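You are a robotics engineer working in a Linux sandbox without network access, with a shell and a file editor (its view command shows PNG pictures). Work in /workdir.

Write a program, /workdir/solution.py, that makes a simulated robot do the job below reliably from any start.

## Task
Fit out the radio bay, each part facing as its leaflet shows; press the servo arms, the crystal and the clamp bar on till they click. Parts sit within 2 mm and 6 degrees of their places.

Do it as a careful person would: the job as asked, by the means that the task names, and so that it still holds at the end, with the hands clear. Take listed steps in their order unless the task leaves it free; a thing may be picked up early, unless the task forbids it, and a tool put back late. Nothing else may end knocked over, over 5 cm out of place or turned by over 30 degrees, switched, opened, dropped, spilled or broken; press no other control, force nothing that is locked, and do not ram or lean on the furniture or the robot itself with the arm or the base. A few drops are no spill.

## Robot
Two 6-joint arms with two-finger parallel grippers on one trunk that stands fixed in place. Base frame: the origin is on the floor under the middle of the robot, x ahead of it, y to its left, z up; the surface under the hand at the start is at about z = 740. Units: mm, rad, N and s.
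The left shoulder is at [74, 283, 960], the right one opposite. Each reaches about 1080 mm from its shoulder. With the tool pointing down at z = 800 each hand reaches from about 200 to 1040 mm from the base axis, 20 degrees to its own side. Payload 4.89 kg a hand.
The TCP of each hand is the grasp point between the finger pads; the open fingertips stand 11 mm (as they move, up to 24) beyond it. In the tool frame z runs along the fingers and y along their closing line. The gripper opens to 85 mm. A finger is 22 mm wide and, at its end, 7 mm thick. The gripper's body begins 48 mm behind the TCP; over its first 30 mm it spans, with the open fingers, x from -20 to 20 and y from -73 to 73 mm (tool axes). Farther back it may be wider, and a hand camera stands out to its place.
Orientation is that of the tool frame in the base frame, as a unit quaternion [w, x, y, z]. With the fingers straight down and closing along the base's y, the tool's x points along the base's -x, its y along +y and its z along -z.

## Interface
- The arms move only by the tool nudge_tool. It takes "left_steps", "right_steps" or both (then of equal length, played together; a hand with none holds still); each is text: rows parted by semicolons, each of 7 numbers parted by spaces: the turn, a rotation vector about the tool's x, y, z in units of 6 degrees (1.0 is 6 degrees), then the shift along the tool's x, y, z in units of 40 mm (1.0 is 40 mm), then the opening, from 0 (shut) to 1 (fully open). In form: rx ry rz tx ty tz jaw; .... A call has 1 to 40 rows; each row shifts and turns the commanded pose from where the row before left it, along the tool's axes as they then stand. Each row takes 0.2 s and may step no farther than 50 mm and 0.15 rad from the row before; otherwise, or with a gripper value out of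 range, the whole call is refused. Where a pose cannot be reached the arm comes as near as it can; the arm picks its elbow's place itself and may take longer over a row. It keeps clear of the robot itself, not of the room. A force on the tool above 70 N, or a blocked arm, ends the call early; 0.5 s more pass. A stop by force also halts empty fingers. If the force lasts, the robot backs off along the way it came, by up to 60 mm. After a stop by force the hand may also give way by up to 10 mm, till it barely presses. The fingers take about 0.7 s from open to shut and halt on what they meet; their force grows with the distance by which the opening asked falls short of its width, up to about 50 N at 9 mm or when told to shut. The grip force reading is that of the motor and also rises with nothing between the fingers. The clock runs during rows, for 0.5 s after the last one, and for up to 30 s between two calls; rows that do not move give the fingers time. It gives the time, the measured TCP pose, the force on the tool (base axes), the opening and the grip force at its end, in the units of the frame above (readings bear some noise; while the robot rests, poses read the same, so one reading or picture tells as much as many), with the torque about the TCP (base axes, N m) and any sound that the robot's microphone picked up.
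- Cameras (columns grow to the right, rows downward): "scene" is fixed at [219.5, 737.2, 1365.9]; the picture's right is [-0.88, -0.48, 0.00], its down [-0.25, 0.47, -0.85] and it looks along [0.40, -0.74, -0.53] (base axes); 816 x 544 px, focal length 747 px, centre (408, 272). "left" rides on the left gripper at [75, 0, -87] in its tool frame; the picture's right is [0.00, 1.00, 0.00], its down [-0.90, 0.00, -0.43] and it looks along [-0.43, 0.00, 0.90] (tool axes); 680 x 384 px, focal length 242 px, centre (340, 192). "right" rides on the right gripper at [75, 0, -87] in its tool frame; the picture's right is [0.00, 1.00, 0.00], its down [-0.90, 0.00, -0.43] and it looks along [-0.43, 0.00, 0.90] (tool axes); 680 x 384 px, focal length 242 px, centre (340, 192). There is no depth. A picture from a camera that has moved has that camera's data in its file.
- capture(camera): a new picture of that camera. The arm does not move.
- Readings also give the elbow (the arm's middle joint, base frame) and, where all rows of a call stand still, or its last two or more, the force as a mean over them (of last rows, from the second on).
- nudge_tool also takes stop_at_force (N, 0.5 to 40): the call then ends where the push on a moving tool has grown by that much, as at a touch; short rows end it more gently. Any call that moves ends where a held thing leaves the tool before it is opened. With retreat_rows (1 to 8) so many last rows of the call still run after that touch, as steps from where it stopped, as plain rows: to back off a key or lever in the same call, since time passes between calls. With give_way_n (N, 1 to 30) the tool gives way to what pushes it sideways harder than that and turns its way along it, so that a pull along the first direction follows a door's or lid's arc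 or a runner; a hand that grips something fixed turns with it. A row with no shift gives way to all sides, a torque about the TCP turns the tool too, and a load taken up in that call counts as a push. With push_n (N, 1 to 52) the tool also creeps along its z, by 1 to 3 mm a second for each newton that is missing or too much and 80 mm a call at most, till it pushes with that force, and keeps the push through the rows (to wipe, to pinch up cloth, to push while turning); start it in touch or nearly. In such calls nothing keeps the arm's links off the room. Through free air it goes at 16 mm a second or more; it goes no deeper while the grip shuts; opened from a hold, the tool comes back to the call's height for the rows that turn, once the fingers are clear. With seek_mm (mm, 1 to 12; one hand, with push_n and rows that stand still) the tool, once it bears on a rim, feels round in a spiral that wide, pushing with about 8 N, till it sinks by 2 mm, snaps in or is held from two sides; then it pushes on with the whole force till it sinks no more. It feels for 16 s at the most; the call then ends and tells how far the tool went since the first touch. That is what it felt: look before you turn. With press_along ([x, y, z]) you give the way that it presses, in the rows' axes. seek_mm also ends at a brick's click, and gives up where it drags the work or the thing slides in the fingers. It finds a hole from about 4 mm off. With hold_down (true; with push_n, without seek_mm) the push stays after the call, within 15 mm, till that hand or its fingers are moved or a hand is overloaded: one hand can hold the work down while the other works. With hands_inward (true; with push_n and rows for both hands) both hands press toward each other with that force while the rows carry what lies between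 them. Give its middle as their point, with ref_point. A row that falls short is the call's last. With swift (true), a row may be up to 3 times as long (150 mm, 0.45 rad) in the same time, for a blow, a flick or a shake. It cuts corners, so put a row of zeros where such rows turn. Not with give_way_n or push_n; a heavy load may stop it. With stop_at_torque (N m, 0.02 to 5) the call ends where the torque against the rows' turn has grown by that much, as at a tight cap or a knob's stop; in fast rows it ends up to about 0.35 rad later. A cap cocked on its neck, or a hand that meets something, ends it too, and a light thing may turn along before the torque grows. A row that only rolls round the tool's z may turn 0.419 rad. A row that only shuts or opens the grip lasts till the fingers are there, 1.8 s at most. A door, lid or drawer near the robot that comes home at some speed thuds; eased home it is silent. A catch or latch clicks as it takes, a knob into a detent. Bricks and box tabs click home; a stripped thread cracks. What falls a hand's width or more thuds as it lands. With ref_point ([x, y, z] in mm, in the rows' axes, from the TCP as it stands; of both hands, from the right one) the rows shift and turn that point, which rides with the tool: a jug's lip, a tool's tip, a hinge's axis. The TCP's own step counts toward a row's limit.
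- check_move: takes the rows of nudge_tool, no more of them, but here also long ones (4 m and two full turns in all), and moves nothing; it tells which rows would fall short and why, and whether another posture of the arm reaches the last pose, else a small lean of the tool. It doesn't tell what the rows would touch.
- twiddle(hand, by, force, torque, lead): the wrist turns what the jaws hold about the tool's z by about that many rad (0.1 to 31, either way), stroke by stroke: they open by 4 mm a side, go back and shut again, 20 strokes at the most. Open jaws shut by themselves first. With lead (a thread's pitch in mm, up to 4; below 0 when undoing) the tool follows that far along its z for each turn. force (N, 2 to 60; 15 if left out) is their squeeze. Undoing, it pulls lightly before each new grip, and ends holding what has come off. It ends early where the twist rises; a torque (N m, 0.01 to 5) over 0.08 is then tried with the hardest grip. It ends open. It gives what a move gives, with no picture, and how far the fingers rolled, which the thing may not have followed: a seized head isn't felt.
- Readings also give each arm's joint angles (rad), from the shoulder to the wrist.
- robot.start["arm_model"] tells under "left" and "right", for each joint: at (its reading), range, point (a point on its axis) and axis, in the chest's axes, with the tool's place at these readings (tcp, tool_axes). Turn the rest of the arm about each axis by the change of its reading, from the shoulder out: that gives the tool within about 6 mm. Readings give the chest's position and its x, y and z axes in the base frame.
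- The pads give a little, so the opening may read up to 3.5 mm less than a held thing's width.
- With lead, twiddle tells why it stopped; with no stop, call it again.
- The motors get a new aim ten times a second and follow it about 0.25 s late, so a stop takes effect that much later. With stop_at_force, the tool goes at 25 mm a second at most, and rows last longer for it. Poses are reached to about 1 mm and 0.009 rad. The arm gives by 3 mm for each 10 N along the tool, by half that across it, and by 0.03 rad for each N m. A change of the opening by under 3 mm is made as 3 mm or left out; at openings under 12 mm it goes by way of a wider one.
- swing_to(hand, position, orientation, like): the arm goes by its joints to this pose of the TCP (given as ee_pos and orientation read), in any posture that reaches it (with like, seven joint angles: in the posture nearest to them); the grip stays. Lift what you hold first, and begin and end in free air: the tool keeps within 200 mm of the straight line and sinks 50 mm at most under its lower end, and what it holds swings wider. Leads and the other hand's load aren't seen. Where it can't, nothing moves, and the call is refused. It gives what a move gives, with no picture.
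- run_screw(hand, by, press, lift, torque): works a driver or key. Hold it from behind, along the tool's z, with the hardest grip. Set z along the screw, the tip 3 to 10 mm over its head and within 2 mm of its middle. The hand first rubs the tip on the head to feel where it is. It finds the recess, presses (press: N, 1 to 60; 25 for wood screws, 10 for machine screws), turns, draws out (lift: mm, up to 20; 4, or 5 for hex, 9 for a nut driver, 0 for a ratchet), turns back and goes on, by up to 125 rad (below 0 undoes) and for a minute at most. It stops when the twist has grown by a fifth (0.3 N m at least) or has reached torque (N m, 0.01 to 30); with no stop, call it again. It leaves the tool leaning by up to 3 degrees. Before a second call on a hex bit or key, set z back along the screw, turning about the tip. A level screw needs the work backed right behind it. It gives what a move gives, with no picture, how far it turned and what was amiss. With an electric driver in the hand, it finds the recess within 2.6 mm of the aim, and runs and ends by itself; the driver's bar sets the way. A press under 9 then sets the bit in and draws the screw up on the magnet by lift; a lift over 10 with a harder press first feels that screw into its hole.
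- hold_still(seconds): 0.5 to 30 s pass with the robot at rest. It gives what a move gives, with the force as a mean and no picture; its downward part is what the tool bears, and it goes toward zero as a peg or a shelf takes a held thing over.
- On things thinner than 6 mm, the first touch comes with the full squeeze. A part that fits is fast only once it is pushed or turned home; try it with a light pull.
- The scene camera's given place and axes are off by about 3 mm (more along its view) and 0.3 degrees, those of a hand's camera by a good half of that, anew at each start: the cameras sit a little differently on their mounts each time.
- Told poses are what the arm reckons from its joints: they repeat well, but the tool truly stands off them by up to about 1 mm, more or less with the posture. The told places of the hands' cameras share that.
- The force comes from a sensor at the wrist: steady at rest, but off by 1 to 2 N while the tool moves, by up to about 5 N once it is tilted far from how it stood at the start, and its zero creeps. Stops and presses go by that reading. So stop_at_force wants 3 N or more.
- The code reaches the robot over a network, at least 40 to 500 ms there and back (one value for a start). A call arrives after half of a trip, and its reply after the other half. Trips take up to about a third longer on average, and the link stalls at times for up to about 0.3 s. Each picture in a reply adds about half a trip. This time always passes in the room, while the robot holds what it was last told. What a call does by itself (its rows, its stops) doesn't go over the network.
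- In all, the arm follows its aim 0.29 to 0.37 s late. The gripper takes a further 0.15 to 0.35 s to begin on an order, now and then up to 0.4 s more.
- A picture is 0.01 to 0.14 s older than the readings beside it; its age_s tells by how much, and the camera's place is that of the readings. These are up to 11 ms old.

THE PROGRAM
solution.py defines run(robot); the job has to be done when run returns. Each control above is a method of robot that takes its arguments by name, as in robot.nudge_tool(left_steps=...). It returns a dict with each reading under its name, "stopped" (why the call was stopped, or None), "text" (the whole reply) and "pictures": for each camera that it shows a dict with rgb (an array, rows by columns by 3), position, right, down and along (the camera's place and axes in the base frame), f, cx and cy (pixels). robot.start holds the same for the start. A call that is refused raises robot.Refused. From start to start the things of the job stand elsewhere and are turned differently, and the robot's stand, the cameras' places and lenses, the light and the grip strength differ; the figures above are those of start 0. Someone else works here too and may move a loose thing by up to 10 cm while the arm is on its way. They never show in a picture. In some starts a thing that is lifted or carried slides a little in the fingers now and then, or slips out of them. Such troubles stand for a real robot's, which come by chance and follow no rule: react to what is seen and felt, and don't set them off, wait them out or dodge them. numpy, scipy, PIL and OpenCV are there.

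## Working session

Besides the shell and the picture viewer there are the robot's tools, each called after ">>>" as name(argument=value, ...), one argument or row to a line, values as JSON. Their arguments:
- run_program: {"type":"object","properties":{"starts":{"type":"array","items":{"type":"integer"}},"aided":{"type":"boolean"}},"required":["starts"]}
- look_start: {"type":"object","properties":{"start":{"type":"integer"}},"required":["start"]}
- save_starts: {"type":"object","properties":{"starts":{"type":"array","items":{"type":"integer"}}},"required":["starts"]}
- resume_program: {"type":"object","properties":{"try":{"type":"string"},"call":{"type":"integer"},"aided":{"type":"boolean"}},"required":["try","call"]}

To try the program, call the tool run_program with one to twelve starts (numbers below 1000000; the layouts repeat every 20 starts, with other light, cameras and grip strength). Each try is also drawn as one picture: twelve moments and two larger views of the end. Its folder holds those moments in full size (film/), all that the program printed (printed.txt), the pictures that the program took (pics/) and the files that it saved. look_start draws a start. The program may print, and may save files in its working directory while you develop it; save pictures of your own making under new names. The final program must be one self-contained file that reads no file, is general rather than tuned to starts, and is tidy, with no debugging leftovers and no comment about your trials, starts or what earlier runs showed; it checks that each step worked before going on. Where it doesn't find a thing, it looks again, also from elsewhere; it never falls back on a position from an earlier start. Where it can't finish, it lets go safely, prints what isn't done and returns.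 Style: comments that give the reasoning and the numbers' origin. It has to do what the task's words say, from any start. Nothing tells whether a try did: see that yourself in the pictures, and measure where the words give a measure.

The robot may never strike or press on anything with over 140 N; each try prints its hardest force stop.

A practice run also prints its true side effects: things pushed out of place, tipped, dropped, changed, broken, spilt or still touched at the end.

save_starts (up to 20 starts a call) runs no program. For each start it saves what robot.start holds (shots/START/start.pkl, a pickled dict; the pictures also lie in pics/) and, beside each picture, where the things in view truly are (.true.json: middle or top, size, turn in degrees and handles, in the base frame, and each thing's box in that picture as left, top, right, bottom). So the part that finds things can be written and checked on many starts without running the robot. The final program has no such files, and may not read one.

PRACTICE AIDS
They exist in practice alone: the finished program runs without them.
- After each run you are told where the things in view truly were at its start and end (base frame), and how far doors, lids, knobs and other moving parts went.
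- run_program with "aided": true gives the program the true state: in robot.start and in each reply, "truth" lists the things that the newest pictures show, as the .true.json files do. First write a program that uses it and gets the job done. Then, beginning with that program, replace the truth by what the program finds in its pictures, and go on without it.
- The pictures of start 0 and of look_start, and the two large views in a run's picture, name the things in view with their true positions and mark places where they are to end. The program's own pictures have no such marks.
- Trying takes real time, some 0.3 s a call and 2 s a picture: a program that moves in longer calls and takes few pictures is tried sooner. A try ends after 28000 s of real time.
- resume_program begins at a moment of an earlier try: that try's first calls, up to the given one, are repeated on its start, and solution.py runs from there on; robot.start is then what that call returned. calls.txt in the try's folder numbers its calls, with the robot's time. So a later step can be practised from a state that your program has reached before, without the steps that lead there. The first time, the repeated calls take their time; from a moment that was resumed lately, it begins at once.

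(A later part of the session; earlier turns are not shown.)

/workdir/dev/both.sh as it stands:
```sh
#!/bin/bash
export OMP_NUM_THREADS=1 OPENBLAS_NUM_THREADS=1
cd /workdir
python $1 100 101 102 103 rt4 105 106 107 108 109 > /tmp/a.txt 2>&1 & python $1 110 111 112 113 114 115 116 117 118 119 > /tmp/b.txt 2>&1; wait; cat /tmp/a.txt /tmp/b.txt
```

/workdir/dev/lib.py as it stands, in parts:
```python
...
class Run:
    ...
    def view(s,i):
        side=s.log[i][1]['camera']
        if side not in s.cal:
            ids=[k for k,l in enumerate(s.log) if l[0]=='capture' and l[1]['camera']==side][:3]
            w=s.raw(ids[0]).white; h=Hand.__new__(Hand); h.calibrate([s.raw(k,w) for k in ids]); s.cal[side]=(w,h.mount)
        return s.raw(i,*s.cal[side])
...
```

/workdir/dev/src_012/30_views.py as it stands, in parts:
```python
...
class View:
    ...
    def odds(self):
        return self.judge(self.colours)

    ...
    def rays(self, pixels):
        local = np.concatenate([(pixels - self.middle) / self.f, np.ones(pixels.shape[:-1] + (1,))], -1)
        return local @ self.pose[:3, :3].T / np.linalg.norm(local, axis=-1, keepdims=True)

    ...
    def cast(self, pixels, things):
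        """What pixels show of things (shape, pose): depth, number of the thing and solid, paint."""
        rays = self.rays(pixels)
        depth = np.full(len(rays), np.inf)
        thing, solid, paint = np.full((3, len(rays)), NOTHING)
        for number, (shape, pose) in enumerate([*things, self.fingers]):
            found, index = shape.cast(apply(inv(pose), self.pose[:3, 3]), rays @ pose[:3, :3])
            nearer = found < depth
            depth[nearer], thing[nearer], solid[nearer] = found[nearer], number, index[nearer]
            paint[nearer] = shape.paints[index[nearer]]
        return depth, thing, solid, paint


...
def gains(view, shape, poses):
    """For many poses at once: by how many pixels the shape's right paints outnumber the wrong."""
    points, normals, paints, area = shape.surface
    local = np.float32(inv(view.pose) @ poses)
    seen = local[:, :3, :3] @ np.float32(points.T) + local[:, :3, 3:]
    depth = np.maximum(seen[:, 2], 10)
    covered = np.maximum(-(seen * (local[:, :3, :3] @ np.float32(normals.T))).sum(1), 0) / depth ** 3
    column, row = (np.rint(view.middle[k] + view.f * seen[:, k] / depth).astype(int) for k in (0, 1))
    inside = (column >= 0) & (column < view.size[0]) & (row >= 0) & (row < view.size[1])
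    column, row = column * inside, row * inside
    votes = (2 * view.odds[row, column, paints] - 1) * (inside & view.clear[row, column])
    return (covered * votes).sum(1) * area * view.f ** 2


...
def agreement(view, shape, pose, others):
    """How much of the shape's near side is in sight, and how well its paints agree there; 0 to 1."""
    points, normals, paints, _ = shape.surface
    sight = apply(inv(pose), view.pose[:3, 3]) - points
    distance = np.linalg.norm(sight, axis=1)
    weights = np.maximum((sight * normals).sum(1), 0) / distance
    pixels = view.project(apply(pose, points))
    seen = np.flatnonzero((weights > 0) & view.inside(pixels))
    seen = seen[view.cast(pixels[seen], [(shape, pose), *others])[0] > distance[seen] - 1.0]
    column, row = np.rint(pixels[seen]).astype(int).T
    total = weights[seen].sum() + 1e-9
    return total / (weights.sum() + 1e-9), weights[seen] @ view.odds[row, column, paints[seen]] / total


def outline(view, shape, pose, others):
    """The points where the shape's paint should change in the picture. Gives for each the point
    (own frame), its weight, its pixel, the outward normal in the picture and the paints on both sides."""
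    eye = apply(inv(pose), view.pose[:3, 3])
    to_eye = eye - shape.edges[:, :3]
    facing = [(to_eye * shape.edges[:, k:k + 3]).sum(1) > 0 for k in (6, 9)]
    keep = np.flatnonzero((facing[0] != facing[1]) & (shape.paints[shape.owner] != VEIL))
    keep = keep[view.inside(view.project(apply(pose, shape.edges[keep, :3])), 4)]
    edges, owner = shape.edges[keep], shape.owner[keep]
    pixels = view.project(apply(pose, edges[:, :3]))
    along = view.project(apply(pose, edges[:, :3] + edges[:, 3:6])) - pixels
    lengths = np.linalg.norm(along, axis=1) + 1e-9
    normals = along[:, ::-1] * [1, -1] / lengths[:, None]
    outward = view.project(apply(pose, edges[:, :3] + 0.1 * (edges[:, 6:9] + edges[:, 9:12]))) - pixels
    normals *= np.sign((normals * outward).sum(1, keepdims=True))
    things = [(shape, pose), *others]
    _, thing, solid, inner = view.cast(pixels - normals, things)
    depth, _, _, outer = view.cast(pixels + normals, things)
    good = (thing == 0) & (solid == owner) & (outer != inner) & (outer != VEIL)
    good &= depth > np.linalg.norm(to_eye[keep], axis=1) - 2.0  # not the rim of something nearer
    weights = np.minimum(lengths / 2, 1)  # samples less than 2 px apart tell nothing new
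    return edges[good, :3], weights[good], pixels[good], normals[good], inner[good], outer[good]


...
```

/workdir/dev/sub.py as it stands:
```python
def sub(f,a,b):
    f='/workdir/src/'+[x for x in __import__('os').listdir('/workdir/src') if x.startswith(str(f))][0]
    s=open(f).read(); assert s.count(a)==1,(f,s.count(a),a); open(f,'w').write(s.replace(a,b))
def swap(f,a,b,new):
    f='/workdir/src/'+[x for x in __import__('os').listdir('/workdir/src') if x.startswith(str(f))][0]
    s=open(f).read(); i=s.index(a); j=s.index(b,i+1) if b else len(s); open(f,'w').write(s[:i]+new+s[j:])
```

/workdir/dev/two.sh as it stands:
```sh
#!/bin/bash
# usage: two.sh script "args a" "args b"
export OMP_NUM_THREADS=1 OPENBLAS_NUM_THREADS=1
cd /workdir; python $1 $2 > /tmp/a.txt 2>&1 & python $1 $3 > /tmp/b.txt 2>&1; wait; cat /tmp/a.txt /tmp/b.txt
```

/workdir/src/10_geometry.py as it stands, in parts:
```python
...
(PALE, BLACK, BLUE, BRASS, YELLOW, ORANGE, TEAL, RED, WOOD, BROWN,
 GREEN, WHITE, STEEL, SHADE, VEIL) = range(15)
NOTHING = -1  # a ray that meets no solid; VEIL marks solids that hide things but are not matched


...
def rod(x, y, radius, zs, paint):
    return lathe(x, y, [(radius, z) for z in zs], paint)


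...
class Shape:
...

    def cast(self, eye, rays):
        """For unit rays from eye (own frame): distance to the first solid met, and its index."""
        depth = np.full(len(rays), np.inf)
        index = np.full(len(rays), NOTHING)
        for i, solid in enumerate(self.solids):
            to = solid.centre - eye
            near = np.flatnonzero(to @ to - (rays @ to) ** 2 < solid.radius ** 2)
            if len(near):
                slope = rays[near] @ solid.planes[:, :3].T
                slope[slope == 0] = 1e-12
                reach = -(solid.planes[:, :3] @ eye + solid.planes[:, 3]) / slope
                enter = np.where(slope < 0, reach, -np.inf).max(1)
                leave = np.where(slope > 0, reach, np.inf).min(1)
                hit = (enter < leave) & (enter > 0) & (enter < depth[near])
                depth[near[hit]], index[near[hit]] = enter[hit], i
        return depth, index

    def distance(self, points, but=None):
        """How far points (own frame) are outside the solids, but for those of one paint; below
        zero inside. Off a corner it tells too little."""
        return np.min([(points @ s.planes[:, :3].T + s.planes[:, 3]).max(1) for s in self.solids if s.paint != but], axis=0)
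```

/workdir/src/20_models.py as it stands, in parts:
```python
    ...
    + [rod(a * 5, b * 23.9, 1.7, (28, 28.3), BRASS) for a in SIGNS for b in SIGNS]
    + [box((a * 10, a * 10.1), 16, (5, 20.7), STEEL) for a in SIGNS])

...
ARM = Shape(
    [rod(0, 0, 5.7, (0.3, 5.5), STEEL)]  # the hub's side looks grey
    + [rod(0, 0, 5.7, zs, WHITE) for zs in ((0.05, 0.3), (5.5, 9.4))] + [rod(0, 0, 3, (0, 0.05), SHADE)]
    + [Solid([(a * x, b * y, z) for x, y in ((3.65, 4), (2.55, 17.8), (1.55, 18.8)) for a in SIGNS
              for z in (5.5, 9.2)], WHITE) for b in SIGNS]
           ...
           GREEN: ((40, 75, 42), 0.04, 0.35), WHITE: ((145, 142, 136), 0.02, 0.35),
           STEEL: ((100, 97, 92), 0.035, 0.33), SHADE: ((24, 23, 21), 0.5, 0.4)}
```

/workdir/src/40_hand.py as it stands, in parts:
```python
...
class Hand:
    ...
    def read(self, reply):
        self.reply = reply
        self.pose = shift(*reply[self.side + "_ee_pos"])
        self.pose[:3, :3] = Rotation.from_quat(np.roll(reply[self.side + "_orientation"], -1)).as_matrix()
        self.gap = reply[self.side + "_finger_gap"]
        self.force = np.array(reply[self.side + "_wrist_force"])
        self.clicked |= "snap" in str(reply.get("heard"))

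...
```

View /workdir/start0/pics/000_scene.png

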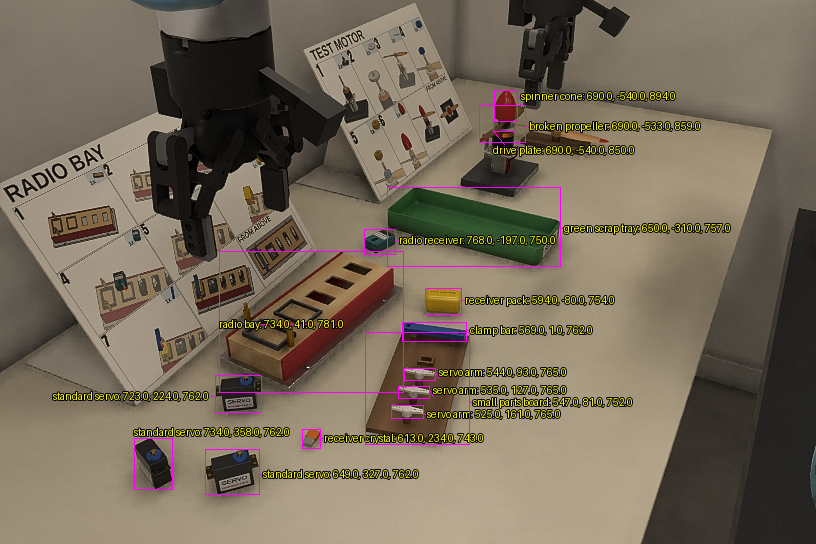

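```bash
cd /workdir && cat dev/t11.py dev/t18.py dev/t24.py dev/t16.py dev/t22.py; cp -r src dev/src_016
```

```text
exec(open('/workdir/dev/lib.py').read())
TN={'bay':'radio bay','board':'small parts board','tray':'green scrap tray','servo':'standard servo','receiver':'radio receiver','pack':'receiver pack','crystal':'receiver crystal','arm':'servo arm','bar':'clamp bar'}
def mid(kind,p): return middle(kind.shape,p)
for d in sys.argv[1:]:
    V,TR,log=load_survey(d); V=V[:6]
    things=[(LEAFLET,find_leaflet([V[1],V[3],V[4],V[5]]))]
    out=d[-3:]; t00=time.time()
    for name in ('bay','board','tray','bar','arm','servo','receiver','pack','crystal'):
        kind=dict(bay=bay_kind,board=board_kind,tray=tray_kind,bar=bar,arm=arm,servo=servo,receiver=receiver,pack=pack,crystal=crystal)[name]; t0=time.time()
        tr=[true_pose(t) for t in TR if t['name']==TN[name]]
        if name in('bar','arm'):
            ps=[]
            for x,z in ([(BLOCK_X,18.1)] if name=='bar' else [(x,19.9) for x in PEG_XS]):
                ps.append(max([track(V,kind.shape,board@turn(z=a)@shift(x,0,z),things,4,4) for a in (0,180)],key=lambda t:t[1])[0])
        else: ps=find(V,kind,3 if name=='servo' else 1,things)
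        if name=='board': board=ps[0]
        out+=' |%s'%name
        if len(ps)<len(tr): out+=' MISSING'
        for p in ps:
            T=min(tr,key=lambda T:np.linalg.norm(mid(kind,T)-mid(kind,p))); e=np.linalg.norm(mid(kind,T)-mid(kind,p)); a=apart(T,p)[1]
            if name in('tray','bar','arm','pack','crystal'): a=min(a,apart(T@turn(z=180),p)[1])
            out+=' %.2f'%quality(best_views(V,mid(kind,p)),kind.shape,p,things)+('' if e<3 and a<5 else '(%.0f,%.0f)'%(e,a))
        things+=[(kind.shape,p) for p in ps]
    print(out,'%.0fs'%(time.time()-t00),flush=True)
# reruns find_all on every logged survey and compares the loose parts with the truth
exec(open('/workdir/dev/lib.py').read())
def surveys(r):
    snap_job(r,[k for k,l in enumerate(r.log) if l[0]=='capture'][1]); G=[]; last=None
    for i in sorted(r.S):
        by=r.S[i]['by']
        if by=='survey':
            if last!='survey' or any(l.startswith('#%d '%G[-1][-1]) and (' survey ' in l or 'PRINT' in l) for l in r.notes): G.append([])
            G[-1].append(i)
        last=by
    return G
def check(r,ids):
    j,_=snap_job(r,ids[-1]); V=[r.view(i) for i in ids]; j.loose=[]; j.bay=None; j.part=None; t0=time.time()
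    try: j.find_all(V)
    except Mishap as m: return str(m),j,V
    TR={}
    for i in ids:
        for t in r.log[i][2]['truth']: TR[t['name'],tuple(t['centre'])]=t
    out=''
    for kind in (bar,servo,receiver,pack,crystal,arm):
        ps=[p for p in j.loose if p.kind is kind]
        if len(ps)<sum(p.kind is kind and p.found is None for p in j.places): out+=' MISSING-'+kind.name
        for p in ps:
            c=middle(kind.shape,p.pose); ts=[t for t in TR.values() if t['name']==TRUE_NAME[kind.name]]
            t=min(ts,key=lambda t:np.linalg.norm(t['centre']-c)); e=c-t['centre']; tilt=np.degrees(np.arccos(np.clip(p.pose[2,2],-1,1)))
            if np.linalg.norm(e)>2.8 or abs(tilt-t['tilt'])>10: out+=' %s e%s tilt %.0f/%.0f at %s q%.2f;'%(kind.name,e.round(),tilt,t['tilt'],t['centre'],quality(best_views(V,c),kind.shape,p.pose,j.things(p)))
    return out+' %.0fs'%(time.time()-t0),j,V
if __name__=='__main__' and sys.argv[0].endswith('t18.py'):
  for a in sys.argv[1:]:
    tag,_,sel=a.partition(':'); r=Run(tag)
    for n,ids in enumerate(surveys(r)):
        if not sel or str(n) in sel.split(','): print(tag,n,ids[-1],len(ids),check(r,ids)[0],flush=True)
# locate on the close views of dropped parts, against the truth
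exec(open('/workdir/dev/lib.py').read())
def pairs(r):
    snap_job(r,[k for k,l in enumerate(r.log) if l[0]=='capture'][1]); ids=sorted(r.S); out=[]
    for n,i in enumerate(ids):
        if r.S[i]['by']=='take' and r.S[i]['part'] is None:
            close=r.log[i-1][1].get('stop_at_force')==8
            out.append([ids[n-1],i] if close else [i])
    return out
def target(r,ids):
    j,v=snap_job(r,ids[-1]); m=j.snap['move']
    part=min(j.loose,key=lambda p:np.linalg.norm(apply(inv(p.pose@m['grasp']),v.tool[:3,3])[:2])); 
    return j,part,true_near(r,ids[-1],part.kind.name,middle(part.kind.shape,part.pose))
def usual(t): return t['tilt']<3 and (t['name'] not in('servo arm','clamp bar') or t['centre'][2]>761)
if sys.argv[0].endswith('t24.py'):
  for a in sys.argv[1:]:
    tag,_,sel=a.partition(':'); r=Run(tag)
    for ids in pairs(r):
        j,part,t=target(r,ids)
        if t is None or usual(t) or sel not in part.kind.name: continue
        V=[snap_job(r,i)[1] for i in ids]; T=[]
        def note(*x):
            if x[0]=='trial': T.append(x)
        t0=time.time()
        try: j.sight_part(part,V); bad=''
        except Mishap: bad='LOST'
        e=middle(part.kind.shape,part.pose)-t['centre']; tilt=np.degrees(np.arccos(np.clip(part.pose[2,2],-1,1)))
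        by={}
        for x in T: k=(round(x[2]),tuple(np.round(x[3]).astype(int).tolist())); by[k]=max(by.get(k,0),round(float(x[-1]),2))
        print(tag,ids,part.kind.name,'e',e.round(1),'tilt %.0f/%.0f'%(tilt,t['tilt']),'q%.2f'%quality(V,part.kind.shape,part.pose,j.things(part)),bad,'WRONG' if np.linalg.norm(e)>2.2 or abs(tilt-t['tilt'])>12 else '',list(by.values()),'%.0fs'%(time.time()-t0),flush=True)
exec(open('/workdir/dev/lib.py').read())
C=pickle.load(open('dev/held.pkl','rb')); G=globals(); K={k.name:k for k in (servo,receiver,pack,crystal,arm,bar)}
def in_fingers(view,kind,held,things,lifted):
    view,shape=view.shaded(),kind.shape
    slack=[0.3,0.4,2.5,0.3,1.0,0.4] if lifted else [1.0,0.4,0.2,0.3,0.7,0.4]
    starts=[np.eye(4)]
    if lifted: starts+=[shift(z=3)]
    if kind is arm: slack[5]=4; starts+=[turn(z=a) for a in (-9,9)]
    tr=[]
    for s in starts:
        c=middle(shape,held)
        p,sh=fit([view],shape,view.tool@shift(*c)@s@shift(*-c)@held,slack,things,(4,2.5,2,2),view.tool)
        tr.append((inv(view.tool)@p,quality([view],shape,p,things)))
    return tr
if __name__=='__main__':
  for name in sys.argv[1:]:
    kind=K[name]; E0=[];E1=[]; Q=[]
    for c in C:
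        if c['kind']!=name: continue
        out='%s %d'%(c['tag'][5:],c['looks'][0]['i']); base=c['held']
        if abs(base[2,2])<.95 and c['final']: continue
        for n,l in enumerate(c['looks'][:3]):
            v=View(*l['args']); things=[(G[a],b) for a,b in l['things']]
            if c['final'] and abs(v.tool[2,2])<.95: break
            tr=in_fingers(v,kind,base,things,n>0); p,q=best([(p,q-0.03*(k>0)) for k,(p,q) in enumerate(tr)])
            d=np.r_[middle(kind.shape,p)-middle(kind.shape,base),rotvec(p@inv(base))]
            e=middle(kind.shape,p)-apply(inv(v.tool),l['t']['centre']) if l['t'] else np.zeros(3)
            ey=(heading((v.tool@p)[:3,0])-l['t']['yaw']+90)%180-90 if l['t'] and c['final'] else 0
            (E1 if n else E0).append(np.r_[e,ey,d]); Q.append(q)
            out+=' | q%.2f x%.1f z%.1f p%.1f y%.1f e(%.1f %.1f %.0f)'%(q,d[0],d[2],d[4],d[5],e[0],e[2],ey)
            if n==0: base=p
        if len(sys.argv)==2: print(out)
    for E in (E0,E1): print(name,'err xyz yaw | change',np.median(E,0),np.std(E,0))
    print(' q',np.percentile(Q,[0,5,50,95]))
# planner and routes for parts dropped anywhere on the table
exec(open('/workdir/dev/lib.py').read())
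KIND={'standard servo':servo,'radio receiver':receiver,'receiver pack':pack,'receiver crystal':crystal,'servo arm':arm,'clamp bar':bar}
def world(tag):
    V,TR,log=load_survey(tag,False); j=Job(FakeRobot(0))
    for t in TR:
        if t['name']=='leaflet': j.fixtures.append((LEAFLET,shift(*t['centre'][:2],TABLE)@turn(z=t['yaw']+90)@shift(x=-99)))
        if t['name']=='green scrap tray': j.fixtures.append((TRAY,true_pose(t))); j.fences.append((BEYOND_TRAY,shift(*t['centre'][:2],TABLE)))
        if t['name']=='small parts board': j.fixtures.append((BOARD,true_pose(t)))
        if t['name']=='radio bay': j.bay=true_pose(t)
    j.loose=[Part(KIND[t['name']],true_pose(t)) for t in TR if t['name'] in KIND]
    for h in j.hands:
        h.aim=h.park; h.go=(lambda h:lambda poses,**k:setattr(h,'aim',poses[-1] if poses else h.aim))(h)
    return j
DET=[]
def note(*a):
    if a[0]=='detour': DET.append(round(a[1],1))
def chain(j,part,pl):
    out=''
    try:
        for k in range(6):
            j.approach(part,pl); m=j.move; h=j.hand; h.gap=m.hold.width
            tool=part.pose@m.grasp; tilt=np.degrees(np.arccos(min(1,-tool[2,2]))); out+=' %s%s'%(h.side[0],'%.0f'%tilt if tilt>1 else '')
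            h.aim=shift(z=15)@tool; j.part=part; j.held=inv(m.grasp); goal=j.seat(pl)@m.goal if m.final else m.goal
            j.travel(h,raised(goal@m.grasp,h.gap,j.load())); j.part=None; part.pose=goal; h.aim=backed(goal@m.grasp@shift(z=-30),m.gap)
            if m.final: return out,True
    except Mishap as e: out+=' '+str(e)[9:20]
    j.part=None
    for h in j.hands: h.aim=h.park
    return out,False
if sys.argv[0].endswith('t22.py'):
  for tag in sys.argv[1:]:
    j=world(tag); dice=np.random.default_rng(int(tag[-1])); t0=time.time(); out=tag; DET.clear()
    for pl in j.places:
        part=[p for p in j.loose if p.kind is pl.kind][0]; was=part.pose; seat=j.seat(pl)
        for n in range(3):
            if n<2:
                for _ in range(50):
                    xy=was[:2,3]+dice.uniform(0,.8)*(seat-was)[:2,3]+dice.normal(0,30,2); rest=pl.kind.rests[dice.integers(len(pl.kind.rests))]
                    part.pose=laid(pl.kind.shape,rest,np.r_[xy,TABLE],dice.uniform(0,360))
                    if min(s.distance(apply(inv(p),apply(part.pose,pl.kind.shape.surface[0]))).min() for s,p in j.things(part))>0: break
            else: part.pose=was
            p0=part.pose; room=min(s.distance(apply(inv(p),apply(part.pose,pl.kind.shape.surface[0]))).min() for s,p in j.things(part))
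            o,ok=chain(j,part,pl)
            if not ok: out+='\n    FAIL %s %s up%s room %.0f:%s'%(pl.kind.name,p0[:2,3].round(),upward(p0).astype(int),room,o)
        pl.found=inv(j.bay)@seat; j.loose.remove(part)
    print(out,'\n    detours',DET,'%.0fs'%(time.time()-t0),flush=True)
```

```bash
cd /workdir && time dev/both.sh dev/t11.py
```

```text
100 |bay 0.79 |board 0.57(0,180) |tray 0.64 |bar 0.80 |arm 0.53 0.54 0.60 |servo 0.64 0.62 0.60 |receiver 0.76 |pack 0.90 |crystal 0.64(1,6) 49s
101 |bay 0.84 |board 0.67(1,179) |tray 0.50 |bar 0.62 |arm 0.53 0.46 0.38 |servo 0.78 0.64 0.57 |receiver 0.77 |pack 0.76 |crystal 0.64 33s
102 |bay 0.85 |board 0.71(1,180) |tray 0.60 |bar 0.84 |arm 0.62 0.63 0.65 |servo 0.74 0.73 0.72 |receiver 0.80 |pack 0.88 |crystal 0.83 60s
103 |bay 0.78 |board 0.68(0,180) |tray 0.60 |bar 0.83 |arm 0.65 0.63 0.65 |servo 0.77 0.74 0.69 |receiver 0.65 |pack 0.77 |crystal 0.66 30s
rt4 |bay 0.75 |board 0.68(0,180) |tray 0.64(5,0) |bar 0.89 |arm 0.37(1,6) 0.38 0.44(2,7) |servo 0.69 0.69 0.67 |receiver 0.82 |pack 0.75 |crystal 0.78 26s
105 |bay 0.83 |board 0.70(0,180) |tray 0.61(4,1) |bar 0.77 |arm 0.55 0.55 0.57 |servo 0.79 0.79 0.77 |receiver 0.77 |pack 0.89 |crystal 0.82 14s
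106 |bay 0.87 |board 0.69(1,180) |tray 0.77 |bar 0.90 |arm 0.63 0.65 0.61 |servo 0.82 0.80 0.76 |receiver 0.79 |pack 0.92 |crystal 0.86 51s
107 |bay 0.73 |board 0.61(0,180) |tray 0.65 |bar 0.89 |arm 0.66 0.60 0.58 |servo 0.58 0.77 0.48 |receiver 0.72 |pack 0.82 |crystal 0.69 120s
108 |bay 0.87 |board 0.76(1,180) |tray 0.50 |bar 0.94 |arm 0.65 0.64 0.67 |servo 0.81 0.79 0.75 |receiver 0.83 |pack 0.95 |crystal 0.75 16s
109 |bay 0.83 |board 0.71 |tray 0.63 |bar 0.92 |arm 0.53 0.54 0.52 |servo 0.65 0.62 0.60 |receiver 0.77 |pack 0.87 |crystal 0.45(6,52) 73s
110 |bay 0.80 |board 0.69 |tray 0.58 |bar 0.91 |arm 0.66 0.62 0.65 |servo 0.66 0.64 0.62 |receiver 0.69 |pack 0.88 |crystal 0.82 55s
111 |bay 0.86 |board 0.70 |tray 0.60 |bar 0.94 |arm 0.63 0.66 0.65 |servo 0.79 0.73 0.77 |receiver 0.81 |pack 0.95 |crystal 0.85 17s
112 |bay 0.87 |board 0.67(0,180) |tray 0.55 |bar 0.79 |arm 0.46 0.46 0.41 |servo 0.81 0.79 0.73 |receiver 0.70 |pack 0.91 |crystal 0.66 22s
113 |bay 0.84 |board 0.70(0,180) |tray 0.48 |bar 0.94 |arm 0.65 0.63 0.55 |servo 0.73 0.68 0.66 |receiver 0.79 |pack 0.94 |crystal 0.85 25s
114 |bay 0.77 |board 0.70(1,179) |tray 0.63 |bar 0.90 |arm 0.65 0.67 0.65 |servo 0.71 0.74 0.70 |receiver 0.76 |pack 0.95 |crystal 0.82 14s
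115 |bay 0.74 |board 0.68(1,180) |tray 0.64 |bar 0.87 |arm 0.67 0.61 0.61 |servo 0.77 0.72 0.71 |receiver 0.66 |pack 0.90 |crystal 0.73 41s
116 |bay 0.85 |board 0.69 |tray 0.65 |bar 0.94 |arm 0.63 0.62 0.63 |servo 0.75 0.74 0.73 |receiver 0.81 |pack 0.88 |crystal 0.82 25s
117 |bay 0.85 |board 0.69(0,180) |tray 0.59 |bar 0.81 |arm 0.57 0.60 0.63 |servo 0.77 0.75 0.74 |receiver 0.82 |pack 0.93 |crystal 0.75 17s
118 |bay 0.79 |board 0.66 |tray 0.58 |bar 0.60 |arm 0.30 0.36 0.37 |servo 0.73 0.65 0.60 |receiver 0.69 |pack 0.83 |crystal 0.72 27s
119 |bay 0.87 |board 0.72(2,180) |tray 0.48(5,0) |bar 0.93 |arm 0.63 0.60 0.62 |servo 0.74 0.72 0.71 |receiver 0.75 |pack 0.91 |crystal 0.80 13s
real	8m9.688s
user	12m25.887s
sys	0m0.961s
```

```bash
cd /workdir && time dev/two.sh dev/t24.py "start221:arm start220" "start222 start215 start218 start214:crystal"
```

```text
start221 [277] servo arm e [ 0.3  0.4 -0.7] tilt 0/0 q0.56   [0.56, 0.34, 0.5] 1s
start221 [277, 279] servo arm e [-1.5 -0.4  3.1] tilt 25/0 q0.65  WRONG [0.52, 0.38, 0.47] 3s
start221 [323] servo arm e [-0.2 -0.2 -0.7] tilt 0/0 q0.82   [] 0s
start221 [323, 325] servo arm e [-0.2 -0.1 -0.7] tilt 0/0 q0.83   [] 1s
start221 [350] servo arm e [-0.2 -0.5 -0.3] tilt 180/180 q0.62   [0.34, 0.59, 0.3] 1s
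start221 [350, 352] servo arm e [ 0.1  0.5 -0.3] tilt 180/180 q0.53   [0.27, 0.5, 0.25] 3s
start221 [369] servo arm e [-0.  -0.2 -0.3] tilt 180/180 q0.49   [0.26, 0.45, 0.38] 1s
start221 [371] servo arm e [-0.  -0.5 -0.3] tilt 180/180 q0.83   [0.57, 0.77] 1s
start221 [371, 373] servo arm e [-4.6 29.2  1.6] tilt 148/180 q0.24 LOST WRONG [0.08] 1s
start221 [414] servo arm e [ 0.   0.1 -0.3] tilt 180/180 q0.45   [0.28, 0.41, 0.28] 1s
start221 [416] servo arm e [-0.4  0.2 -0.3] tilt 180/180 q0.83   [0.58, 0.76] 1s
start221 [416, 418] servo arm e [-0.4  0.3 -0.3] tilt 180/180 q0.77   [0.45, 0.71] 2s
start221 [462] servo arm e [ 1.6 -1.2  0.7] tilt 90/180 q0.62  WRONG [0.39, 0.56, 0.57] 1s
start221 [462, 464] servo arm e [ 0.2 -0.4 -0.3] tilt 180/180 q0.53   [0.27, 0.49, 0.46] 2s
start221 [508] servo arm e [ 0.   0.1 -0.3] tilt 180/180 q0.62   [0.35, 0.57, 0.46] 1s
start221 [510] servo arm e [ 1.8 -0.4  0.7] tilt 90/180 q0.60  WRONG [0.37, 0.52, 0.55] 1s
start221 [510, 512] servo arm e [ 0.2 -0.1 -0.3] tilt 180/180 q0.58   [0.33, 0.53, 0.46] 3s
start220 [89] servo e [0.7 1.4 0.1] tilt 90/90 q0.71   [0.17, 0.66, 0.28, 0.09, 0.3, 0.23] 2s
start220 [89, 91] servo e [0.8 1.2 0.1] tilt 90/90 q0.73   [0.1, 0.68, 0.25, 0.04, 0.26, 0.19] 5s
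start222 [89] servo e [-0.2  0.4  0.1] tilt 90/90 q0.78   [] 0s
start222 [89, 91] servo e [-0.2  0.5  0.1] tilt 90/90 q0.83   [] 1s
start222 [101] servo e [-0.5 -0.1  0.1] tilt 90/90 q0.78   [] 0s
start222 [101, 103] servo e [-0.5  0.1  0.1] tilt 90/90 q0.76   [0.13, 0.7, 0.54, 0.17, 0.21, 0.16] 6s
start215 [113] servo e [-0.   0.3  0.1] tilt 90/90 q0.32   [0.16, 0.14] 1s
start215 [113, 115] servo e [0.2 0.4 0.1] tilt 90/90 q0.41   [0.1, 0.18, 0.16, 0.05, 0.13] 4s
start215 [245] crystal e [-0.1  0.2  0.5] tilt 90/90 q0.81   [] 0s
start215 [245, 247] crystal e [-0.   0.4  0.5] tilt 90/90 q0.86   [] 0s
start218 [199] crystal e [-1.5 -0.3  0.5] tilt 90/90 q0.77   [] 0s
start218 [199, 201] crystal e [-0.9 -0.1  0.5] tilt 90/90 q0.84   [] 0s
start214 [241] crystal e [ 1.6 -0.5  0.6] tilt 90/90 q0.79   [] 0s
start214 [241, 243] crystal e [ 2.3 -0.   0.6] tilt 90/90 q0.83  WRONG [] 0s
real	0m33.557s
user	0m50.724s
sys	0m0.631s
```

```bash
cd /workdir && cat dev/t25.py dev/t19.py dev/pics.py; python dev/t25.py start221:277 start221:279 start221:371 start221:373 start221:462 start221:510
```

```text
# overlays of the flat reading nearest the truth: python dev/t25.py tag i name ...
import sys; args=sys.argv[1:]; sys.argv=['x']
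exec(open('/workdir/dev/t24.py').read()); ims=[]
for a in args:
    tag,i=a.split(':'); i=int(i); r=Run(tag); j,part,t=target(r,[i]); v=snap_job(r,i)[1]; sh=part.kind.shape; th=j.things(part); T=[]
    for rest in part.kind.rests:
        if abs(np.degrees(np.arccos(rest[2,2]))-t['tilt'])<20:
            for yaw in range(0,360,20):
                p=laid(sh,rest,np.r_[t['centre'][:2],floors(t['centre'][:2],th)[0]],yaw); T.append(track([v],sh,p,th,1,10))
    p,q=best(T); print(a,t['centre'],middle(sh,p),'%.2f'%q,agreement(v,sh,p,th))
    px=v.project(middle(sh,p)); R=int(sh.radius*v.f/np.linalg.norm(v.pose[:3,3]-middle(sh,p))*1.2+3)
    im=overlay(v,[(sh,p)],scale=max(2,170//R),box_=(px[0]-R,px[1]-R,px[0]+R,px[1]+R),others=th); ims.append(cv2.resize(im,(340,340)))
mont(ims,'dev/m1.png',4)
# shows the survey views of one part: python dev/t19.py start212 1 crystal [k]
import sys; args=sys.argv[1:]; sys.argv=['x']
exec(open('/workdir/dev/t18.py').read())
r=Run(args[0]); ids=surveys(r)[int(args[1])]; kind=globals()[args[2]]
out,j,V=check(r,ids); print(out)
TR={}
for i in ids:
    for t in r.log[i][2]['truth']: TR[t['name'],tuple(t['centre'])]=t
ims=[]
for p in j.loose:
    if p.kind is kind:
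        c=middle(kind.shape,p.pose); t=min([t for t in TR.values() if t['name']==TRUE_NAME[kind.name]],key=lambda t:np.linalg.norm(t['centre']-c))
        print(c,p.pose[:3,:3].round(2).tolist(),t)
        for v in best_views(V,c):
            px=v.project(c); R=int(kind.shape.radius*v.f/np.linalg.norm(v.pose[:3,3]-c)*2+8)
            if (px<R).any(): R=int(px.min())
            im=overlay(v,[(kind.shape,p.pose)],scale=max(2,140//R),box_=(px[0]-R,px[1]-R,px[0]+R,px[1]+R),others=j.things(p),edges=False)
            ims.append(cv2.resize(im,(280,280)))
while len(ims)%4: ims.append(ims[0]*0)
cv2.imwrite('/workdir/dev/m1.png',np.vstack([np.hstack(ims[k:k+4]) for k in range(0,len(ims),4)]))
exec(open('/workdir/dev/lib.py').read())
ims=[]; full=False
for a in sys.argv[1:]:
    if a=='full': full=True
    elif a.startswith('s'): r=Run(a)
    else:
        i=int(a)
        while r.log[i][0]!='capture': i-=1
        ims.append(r.crop(i,(0,0,680,384),1) if full else r.crop(i,(255,130,425,300),2))
mont(ims,'dev/m1.png',2 if full else 4)
start221:277 [544.0, -33.0, 753.0] [544.33 -32.63 752.35] 0.56 (np.float64(0.9766027957727421), np.float64(0.7657796373690945))
start221:279 [544.0, -33.0, 753.0] [544.05 -33.23 752.35] 0.51 (np.float64(0.9566773649695213), np.float64(0.7614983199835038))
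start221:371 [581.0, -123.0, 745.0] [ 581.   -123.53  744.7 ] 0.83 (np.float64(0.9944661647663775), np.float64(0.8740027822810789))
start221:373 [587.0, -153.0, 745.0] [ 586.48 -152.83  744.7 ] 0.75 (np.float64(0.9680595983645296), np.float64(0.8190848518047935))
start221:462 [590.0, -153.0, 745.0] [ 590.14 -153.74  744.7 ] 0.61 (np.float64(0.9986219047903987), np.float64(0.7684827983416772))
start221:510 [592.0, -160.0, 745.0] [ 592.2  -160.16  744.7 ] 0.58 (np.float64(0.9899907678405026), np.float64(0.7123942509875463))
```

View /workdir/dev/m1.png

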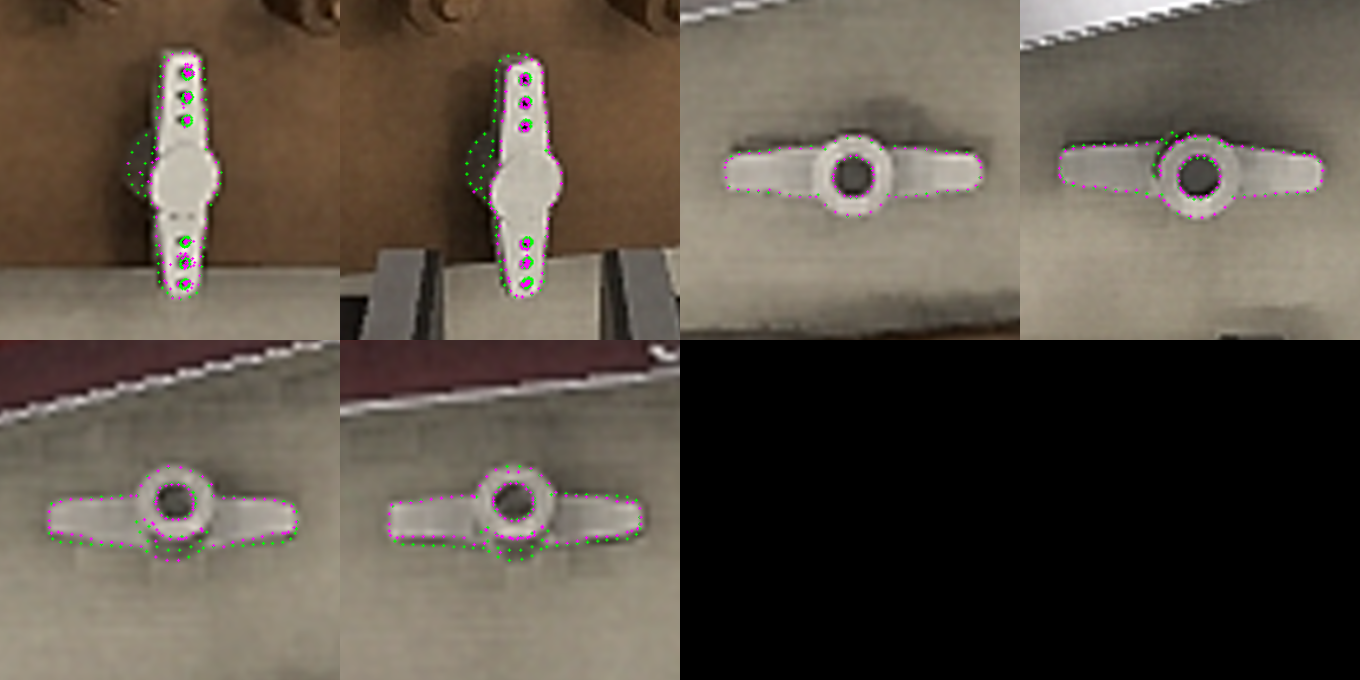

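```bash
cd /workdir && grep -H "PRINT" runs/01[2-5]*/notes.txt | grep -v "fitted out" | cut -c1-200
```

```text
runs/012_start202/notes.txt:#125 285s PRINT servo arm: the servo arm isn't home
runs/012_start202/notes.txt:#160 390s PRINT servo arm: the right hand was stopped: stopped in row 7 (right hand): the force on the tool changed by as much as was asked; the commanded pose now lies on 
runs/012_start202/notes.txt:#161 393s PRINT servo arm: no clear way for the right hand
runs/012_start202/notes.txt:#162 394s PRINT servo arm: no clear way for the right hand
runs/012_start202/notes.txt:#163 396s PRINT servo arm: no clear way for the right hand
runs/012_start202/notes.txt:#164 397s PRINT servo arm: no clear way for the right hand
runs/012_start202/notes.txt:#165 398s PRINT servo arm: no clear way for the right hand
runs/012_start202/notes.txt:#166 400s PRINT servo arm: no clear way for the right hand
runs/012_start203/notes.txt:#185 404s PRINT crystal: the crystal isn't in the fingers as it should be
runs/012_start204/notes.txt:#117 261s PRINT servo arm: the servo arm isn't home
runs/012_start204/notes.txt:#161 353s PRINT servo arm: the servo arm isn't home
runs/012_start204/notes.txt:#229 496s PRINT servo arm: the servo arm isn't home
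runs/012_start204/notes.txt:#267 558s PRINT servo arm: there is no way to take the servo arm
runs/012_start204/notes.txt:#305 648s PRINT servo arm: there is no way to take the servo arm
runs/012_start204/notes.txt:#346 773s PRINT servo arm: the servo arm isn't where it was
runs/012_start204/notes.txt:#384 834s PRINT servo arm: there is no way to take the servo arm
runs/012_start204/notes.txt:#452 1019s PRINT servo arm: there is no way to take the servo arm
runs/012_start204/notes.txt:#466 1045s PRINT servo arm: there is no way to take the servo arm
runs/012_start204/notes.txt:#504 1134s PRINT servo arm: there is no way to take the servo arm
runs/012_start204/notes.txt:#542 1224s PRINT servo arm: there is no way to take the servo arm
runs/012_start204/notes.txt:#580 1314s PRINT servo arm: there is no way to take the servo arm
runs/012_start204/notes.txt:#618 1404s PRINT servo arm: there is no way to take the servo arm
runs/012_start204/notes.txt:#656 1492s PRINT servo arm: no servo arm is found
runs/012_start204/notes.txt:#694 1581s PRINT servo arm: there is no way to take the servo arm
runs/012_start204/notes.txt:#696 1616s PRINT Not done: servo arm, servo arm, receiver, crystal, pack, clamp bar
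runs/012_start205/notes.txt:#202 412s PRINT crystal: the left hand was stopped: stopped in row 3 (left hand): the force on the tool changed by as much as was asked; the commanded pose now lies on the 
runs/012_start205/notes.txt:#262 545s PRINT crystal: the crystal isn't home
runs/012_start205/notes.txt:#308 652s PRINT crystal: the crystal isn't in the fingers as it should be
runs/012_start205/notes.txt:#346 713s PRINT crystal: there is no way to take the crystal
runs/012_start205/notes.txt:#384 801s PRINT crystal: there is no way to take the crystal
runs/012_start205/notes.txt:#422 879s PRINT crystal: there is no way to take the crystal
runs/012_start205/notes.txt:#460 965s PRINT crystal: there is no way to take the crystal
runs/012_start205/notes.txt:#498 1054s PRINT crystal: there is no way to take the crystal
runs/012_start205/notes.txt:#500 1089s PRINT Not done: crystal, pack, clamp bar
runs/012_start207/notes.txt:#41 96s PRINT servo: the left hand was stopped: stopped in row 4 (left hand): the force on the tool changed by as much as was asked; the commanded pose now lies on the row'
runs/012_start207/notes.txt:#137 283s PRINT servo arm: the servo arm isn't home
runs/012_start207/notes.txt:#173 386s PRINT servo arm: the left hand was stopped: stopped in row 3 (left hand): the force on the tool changed by as much as was asked; the commanded pose now lies on th
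runs/012_start207/notes.txt:#224 500s PRINT servo arm: the servo arm isn't where it was
runs/012_start207/notes.txt:#276 612s PRINT servo arm: the left hand was stopped: stopped in row 3 (left hand): the force on the tool changed by as much as was asked; the commanded pose now lies on th
runs/012_start207/notes.txt:#349 760s PRINT servo arm: the servo arm isn't home
runs/012_start207/notes.txt:#425 937s PRINT servo arm: the left hand was stopped: stopped in row 5 (left hand): the force on the tool changed by as much as was asked; the commanded pose now lies on th
runs/012_start207/notes.txt:#463 993s PRINT servo arm: there is no way to take the servo arm
runs/012_start207/notes.txt:#501 1077s PRINT servo arm: there is no way to take the servo arm
runs/012_start207/notes.txt:#503 1111s PRINT Not done: servo arm, servo arm, receiver, crystal, pack, clamp bar
runs/012_start209/notes.txt:#150 310s PRINT crystal: there is no way to take the crystal
runs/012_start210/notes.txt:#206 416s PRINT crystal: the right hand was stopped: stopped in row 2 (right hand): the force on the tool passed its limit at 70 N (the readings are from after the stop); t
runs/012_start210/notes.txt:#220 439s PRINT crystal: no crystal is found
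runs/012_start210/notes.txt:#258 509s PRINT crystal: no crystal is found
runs/012_start210/notes.txt:#296 590s PRINT crystal: no crystal is found
runs/012_start210/notes.txt:#334 671s PRINT crystal: no crystal is found
runs/012_start210/notes.txt:#372 748s PRINT crystal: no crystal is found
runs/012_start210/notes.txt:#410 821s PRINT crystal: no crystal is found
runs/012_start210/notes.txt:#448 895s PRINT crystal: no crystal is found
runs/012_start210/notes.txt:#450 914s PRINT Not done: pack, clamp bar
runs/014_start204/notes.txt:#176 378s PRINT Trouble with a servo arm: the servo arm isn't home.
runs/014_start204/notes.txt:#234 499s PRINT Trouble with a receiver: the receiver isn't where it was.
runs/014_start207/notes.txt:#212 403s PRINT Trouble with a crystal: the left hand was stopped: stopped in row 7 (left hand): the held thing left the tool; the commanded pose is now the measured one.
runs/014_start207/notes.txt:#322 602s PRINT Not done: servo arm
runs/014_start212/notes.txt:#41 78s PRINT Trouble with a servo: the right hand was stopped: stopped in row 6 (right hand): the held thing left the tool; the commanded pose is now the measured one.
runs/014_start212/notes.txt:#221 427s PRINT Trouble with a crystal: the fingers have missed the crystal.
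runs/014_start212/notes.txt:#243 476s PRINT Trouble with a crystal: the fingers have missed the crystal.
runs/014_start212/notes.txt:#290 569s PRINT Trouble with a crystal: the left hand was stopped: stopped in row 9 (left hand): the held thing left the tool; the commanded pose is now the measured one.
runs/015_start214/notes.txt:#187 384s PRINT Trouble with a crystal: there is no clear way for the right hand.
runs/015_start214/notes.txt:#201 422s PRINT Trouble with a crystal: there is no clear way for the right hand.
runs/015_start215/notes.txt:#29 78s PRINT Trouble with a servo: the servo has slipped.
runs/015_start215/notes.txt:#95 217s PRINT Trouble with a servo: the left hand was stopped: stopped in row 4 (left hand): the held thing left the tool; the commanded pose is now the measured one.
runs/015_start216/notes.txt:#215 496s PRINT Trouble with a pack: the pack isn't where it was.
runs/015_start218/notes.txt:#60 153s PRINT Trouble with a servo: the left hand was stopped: stopped in row 4 (left hand): the held thing left the tool; the commanded pose is now the measured one.
```

```bash
cd /workdir && cat > /tmp/e.py <<'EOF'
exec(open('/workdir/dev/sub.py').read())
sub(10,''' GREEN, WHITE, STEEL, SHADE, VEIL) = range(15)
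NOTHING = -1  # a ray that meets no solid; VEIL marks solids that hide things but are not matched
''',''' GREEN, WHITE, STEEL, SHADE, DIM, VEIL) = range(16)
NOTHING = -1  # a ray that meets no solid; VEIL marks solids that hide things but are not matched


def lit(paints, rises):
    """The light comes from above: a white face looks dim unless its normal rises by 30 degrees."""
    return np.where((paints == WHITE) & (rises < 0.5), DIM, paints)
''')
swap(10,'    def cast(self, eye, rays):','    def distance(','''    def cast(self, eye, rays):
        """For unit rays from eye (own frame): distance to the first solid met, its index, and the
        normal there."""
        depth, index, normals = np.full(len(rays), np.inf), np.full(len(rays), NOTHING), np.zeros(rays.shape)
        for i, solid in enumerate(self.solids):
            to = solid.centre - eye
            near = np.flatnonzero(to @ to - (rays @ to) ** 2 < solid.radius ** 2)
            if len(near):
                slope = rays[near] @ solid.planes[:, :3].T
                slope[slope == 0] = 1e-12
                reach = -(solid.planes[:, :3] @ eye + solid.planes[:, 3]) / slope
                fronts = np.where(slope < 0, reach, -np.inf)
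                enter, leave = fronts.max(1), np.where(slope > 0, reach, np.inf).min(1)
                hit = (enter < leave) & (enter > 0) & (enter < depth[near])
                depth[near[hit]], index[near[hit]] = enter[hit], i
                normals[near[hit]] = solid.planes[fronts[hit].argmax(1), :3]
        return depth, index, normals

''')
sub(20,'(5, 20.7), STEEL)','(5, 20.7), WHITE)')
sub(20,'''    [rod(0, 0, 5.7, (0.3, 5.5), STEEL)]  # the hub's side looks grey
    + [rod(0, 0, 5.7, zs, WHITE) for zs in ((0.05, 0.3), (5.5, 9.4))] + [rod(0, 0, 3, (0, 0.05), SHADE)]
''','''    [rod(0, 0, 5.7, (0.05, 9.4), WHITE), rod(0, 0, 3, (0, 0.05), SHADE)]
''')
sub(20,'SHADE: ((24, 23, 21), 0.5, 0.4)}','SHADE: ((24, 23, 21), 0.5, 0.4),\n           DIM: ((90, 87, 80), 0.05, 0.5)}')
sub(30,'''            found, index = shape.cast(''','''            found, index, normals = shape.cast(''')
sub(30,'''paint[nearer] = shape.paints[index[nearer]]''','''paint[nearer] = lit(shape.paints[index[nearer]], normals[nearer] @ pose[2, :3])''')
sub(30,'''view.odds[row, column, paints] - 1)''','''view.odds[row, column, lit(paints, poses[:, 2, :3] @ normals.T)] - 1)''')
sub(30,'''    total = weights[seen].sum() + 1e-9
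    return total / (weights.sum() + 1e-9), weights[seen] @ view.odds[row, column, paints[seen]] / total''','''    total, paints = weights[seen].sum() + 1e-9, lit(paints, normals @ pose[2, :3])
    return total / (weights.sum() + 1e-9), weights[seen] @ view.odds[row, column, paints[seen]] / total''')
sub(30,'''    facing = [(to_eye * shape.edges[:, k:k + 3]).sum(1) > 0 for k in (6, 9)]
    keep = np.flatnonzero((facing[0] != facing[1]) & (shape.paints[shape.owner] != VEIL))
''','''    faces = [np.where((to_eye * normals).sum(1) > 0, lit(shape.paints[shape.owner], normals @ pose[2, :3]), NOTHING)
             for normals in (shape.edges[:, 6:9], shape.edges[:, 9:12])]
    keep = np.flatnonzero((faces[0] != faces[1]) & (shape.paints[shape.owner] != VEIL))
''')
sub(30,'''    weights = np.minimum(lengths / 2, 1)  # samples less than 2 px apart tell nothing new
''','''    weights = np.minimum(lengths / 2, 1)  # samples less than 2 px apart tell nothing new
    weights[(inner == DIM) & (outer != WHITE)] *= 0.3  # a dim face hardly differs from a shadow
''')
EOF
python /tmp/e.py && python dev/t25.py start221:277 start221:279 start221:371 start221:373 start221:462 start221:510 start215:113 start215:115; dev/two.sh dev/t24.py "start221:arm start220" "start222 start215"
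```

```text
start221:277 [544.0, -33.0, 753.0] [543.85 -33.17 752.35] 0.70 (np.float64(0.9623263483602402), np.float64(0.8457975282960775))
start221:279 [544.0, -33.0, 753.0] [544.04 -33.38 752.35] 0.76 (np.float64(0.974744750809019), np.float64(0.8401917917221287))
start221:371 [581.0, -123.0, 745.0] [ 581.02 -123.52  744.7 ] 0.89 (np.float64(0.9949279558062771), np.float64(0.9331967780435345))
start221:373 [587.0, -153.0, 745.0] [ 586.63 -152.81  744.7 ] 0.86 (np.float64(0.9750227059160845), np.float64(0.9122468296539963))
start221:462 [590.0, -153.0, 745.0] [ 590.01 -153.68  744.7 ] 0.84 (np.float64(0.9786187668985777), np.float64(0.9081201288836589))
start221:510 [592.0, -160.0, 745.0] [ 591.96 -160.14  744.7 ] 0.80 (np.float64(0.9827279443138078), np.float64(0.8578895288712478))
start215:113 [424.0, 276.0, 750.0] [424.1  276.17 750.1 ] 0.46 (np.float64(0.9626141055310133), np.float64(0.5873054564504825))
start215:115 [424.0, 276.0, 750.0] [424.33 276.39 750.1 ] 0.54 (np.float64(0.9793777807465245), np.float64(0.6413650618837698))
start221 [277] servo arm e [-0.1 -0.2 -0.7] tilt 0/0 q0.70   [0.7] 1s
start221 [277, 279] servo arm e [ 0.  -0.3 -0.7] tilt 0/0 q0.74   [0.74] 1s
start221 [323] servo arm e [-0.3 -0.2 -0.7] tilt 0/0 q0.80   [] 0s
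start221 [323, 325] servo arm e [-0.4 -0.1 -0.7] tilt 0/0 q0.82   [] 1s
start221 [350] servo arm e [-0.3 -0.7 -0.3] tilt 180/180 q0.85   [] 0s
start221 [350, 352] servo arm e [-0.   0.3 -0.3] tilt 180/180 q0.82   [] 1s
start221 [369] servo arm e [ 0.2 -0.2 -0.3] tilt 180/180 q0.74   [0.34, 0.68, 0.45] 2s
start221 [371] servo arm e [ 0.  -0.5 -0.3] tilt 180/180 q0.89   [0.62, 0.82] 1s
start221 [371, 373] servo arm e [-6.  29.5 -0.3] tilt 180/180 q0.46 LOST WRONG [0.43, 0.26] 3s
start221 [414] servo arm e [-0.2  0.2 -0.3] tilt 180/180 q0.84   [0.47, 0.78] 1s
start221 [416] servo arm e [-0.4  0.2 -0.3] tilt 180/180 q0.88   [0.62, 0.81] 1s
start221 [416, 418] servo arm e [-0.3  0.3 -0.3] tilt 180/180 q0.82   [0.5, 0.76] 2s
start221 [462] servo arm e [ 0.  -0.7 -0.3] tilt 180/180 q0.84   [0.42, 0.77] 1s
start221 [462, 464] servo arm e [ 0.  -0.4 -0.3] tilt 180/180 q0.69   [0.35, 0.64, 0.41] 4s
start221 [508] servo arm e [-0.1  0.1 -0.3] tilt 180/180 q0.78   [0.41, 0.72] 1s
start221 [510] servo arm e [-0.  -0.1 -0.3] tilt 180/180 q0.80   [0.41, 0.74] 1s
start221 [510, 512] servo arm e [-0.  -0.1 -0.3] tilt 180/180 q0.74   [0.41, 0.68, 0.4] 4s
start220 [89] servo e [0.7 1.4 0.1] tilt 90/90 q0.67   [0.15, 0.62, 0.2, 0.09, 0.13, 0.16] 4s
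start220 [89, 91] servo e [0.7 1.2 0.1] tilt 90/90 q0.70   [0.11, 0.65, 0.15, 0.07, 0.27, 0.21] 6s
start222 [89] servo e [-0.2  0.4  0.1] tilt 90/90 q0.77   [] 0s
start222 [89, 91] servo e [-0.2  0.6  0.1] tilt 90/90 q0.79   [] 1s
start222 [101] servo e [-0.5 -0.   0.1] tilt 90/90 q0.71   [0.18, 0.65, 0.5, 0.22, 0.24, 0.21] 3s
start222 [101, 103] servo e [-0.5  0.2  0.1] tilt 90/90 q0.72   [0.13, 0.66, 0.52, 0.19, 0.24, 0.2] 6s
start215 [113] servo e [0.1 0.2 0.1] tilt 90/90 q0.46   [0.11, 0.42, 0.27, 0.15] 2s
start215 [113, 115] servo e [0.3 0.3 0.1] tilt 90/90 q0.52   [0.1, 0.18, 0.32, 0.13, 0.15, 0.09] 7s
start215 [245] crystal e [-0.1  0.2  0.5] tilt 90/90 q0.81   [] 0s
start215 [245, 247] crystal e [-0.   0.4  0.5] tilt 90/90 q0.86   [] 1s
```

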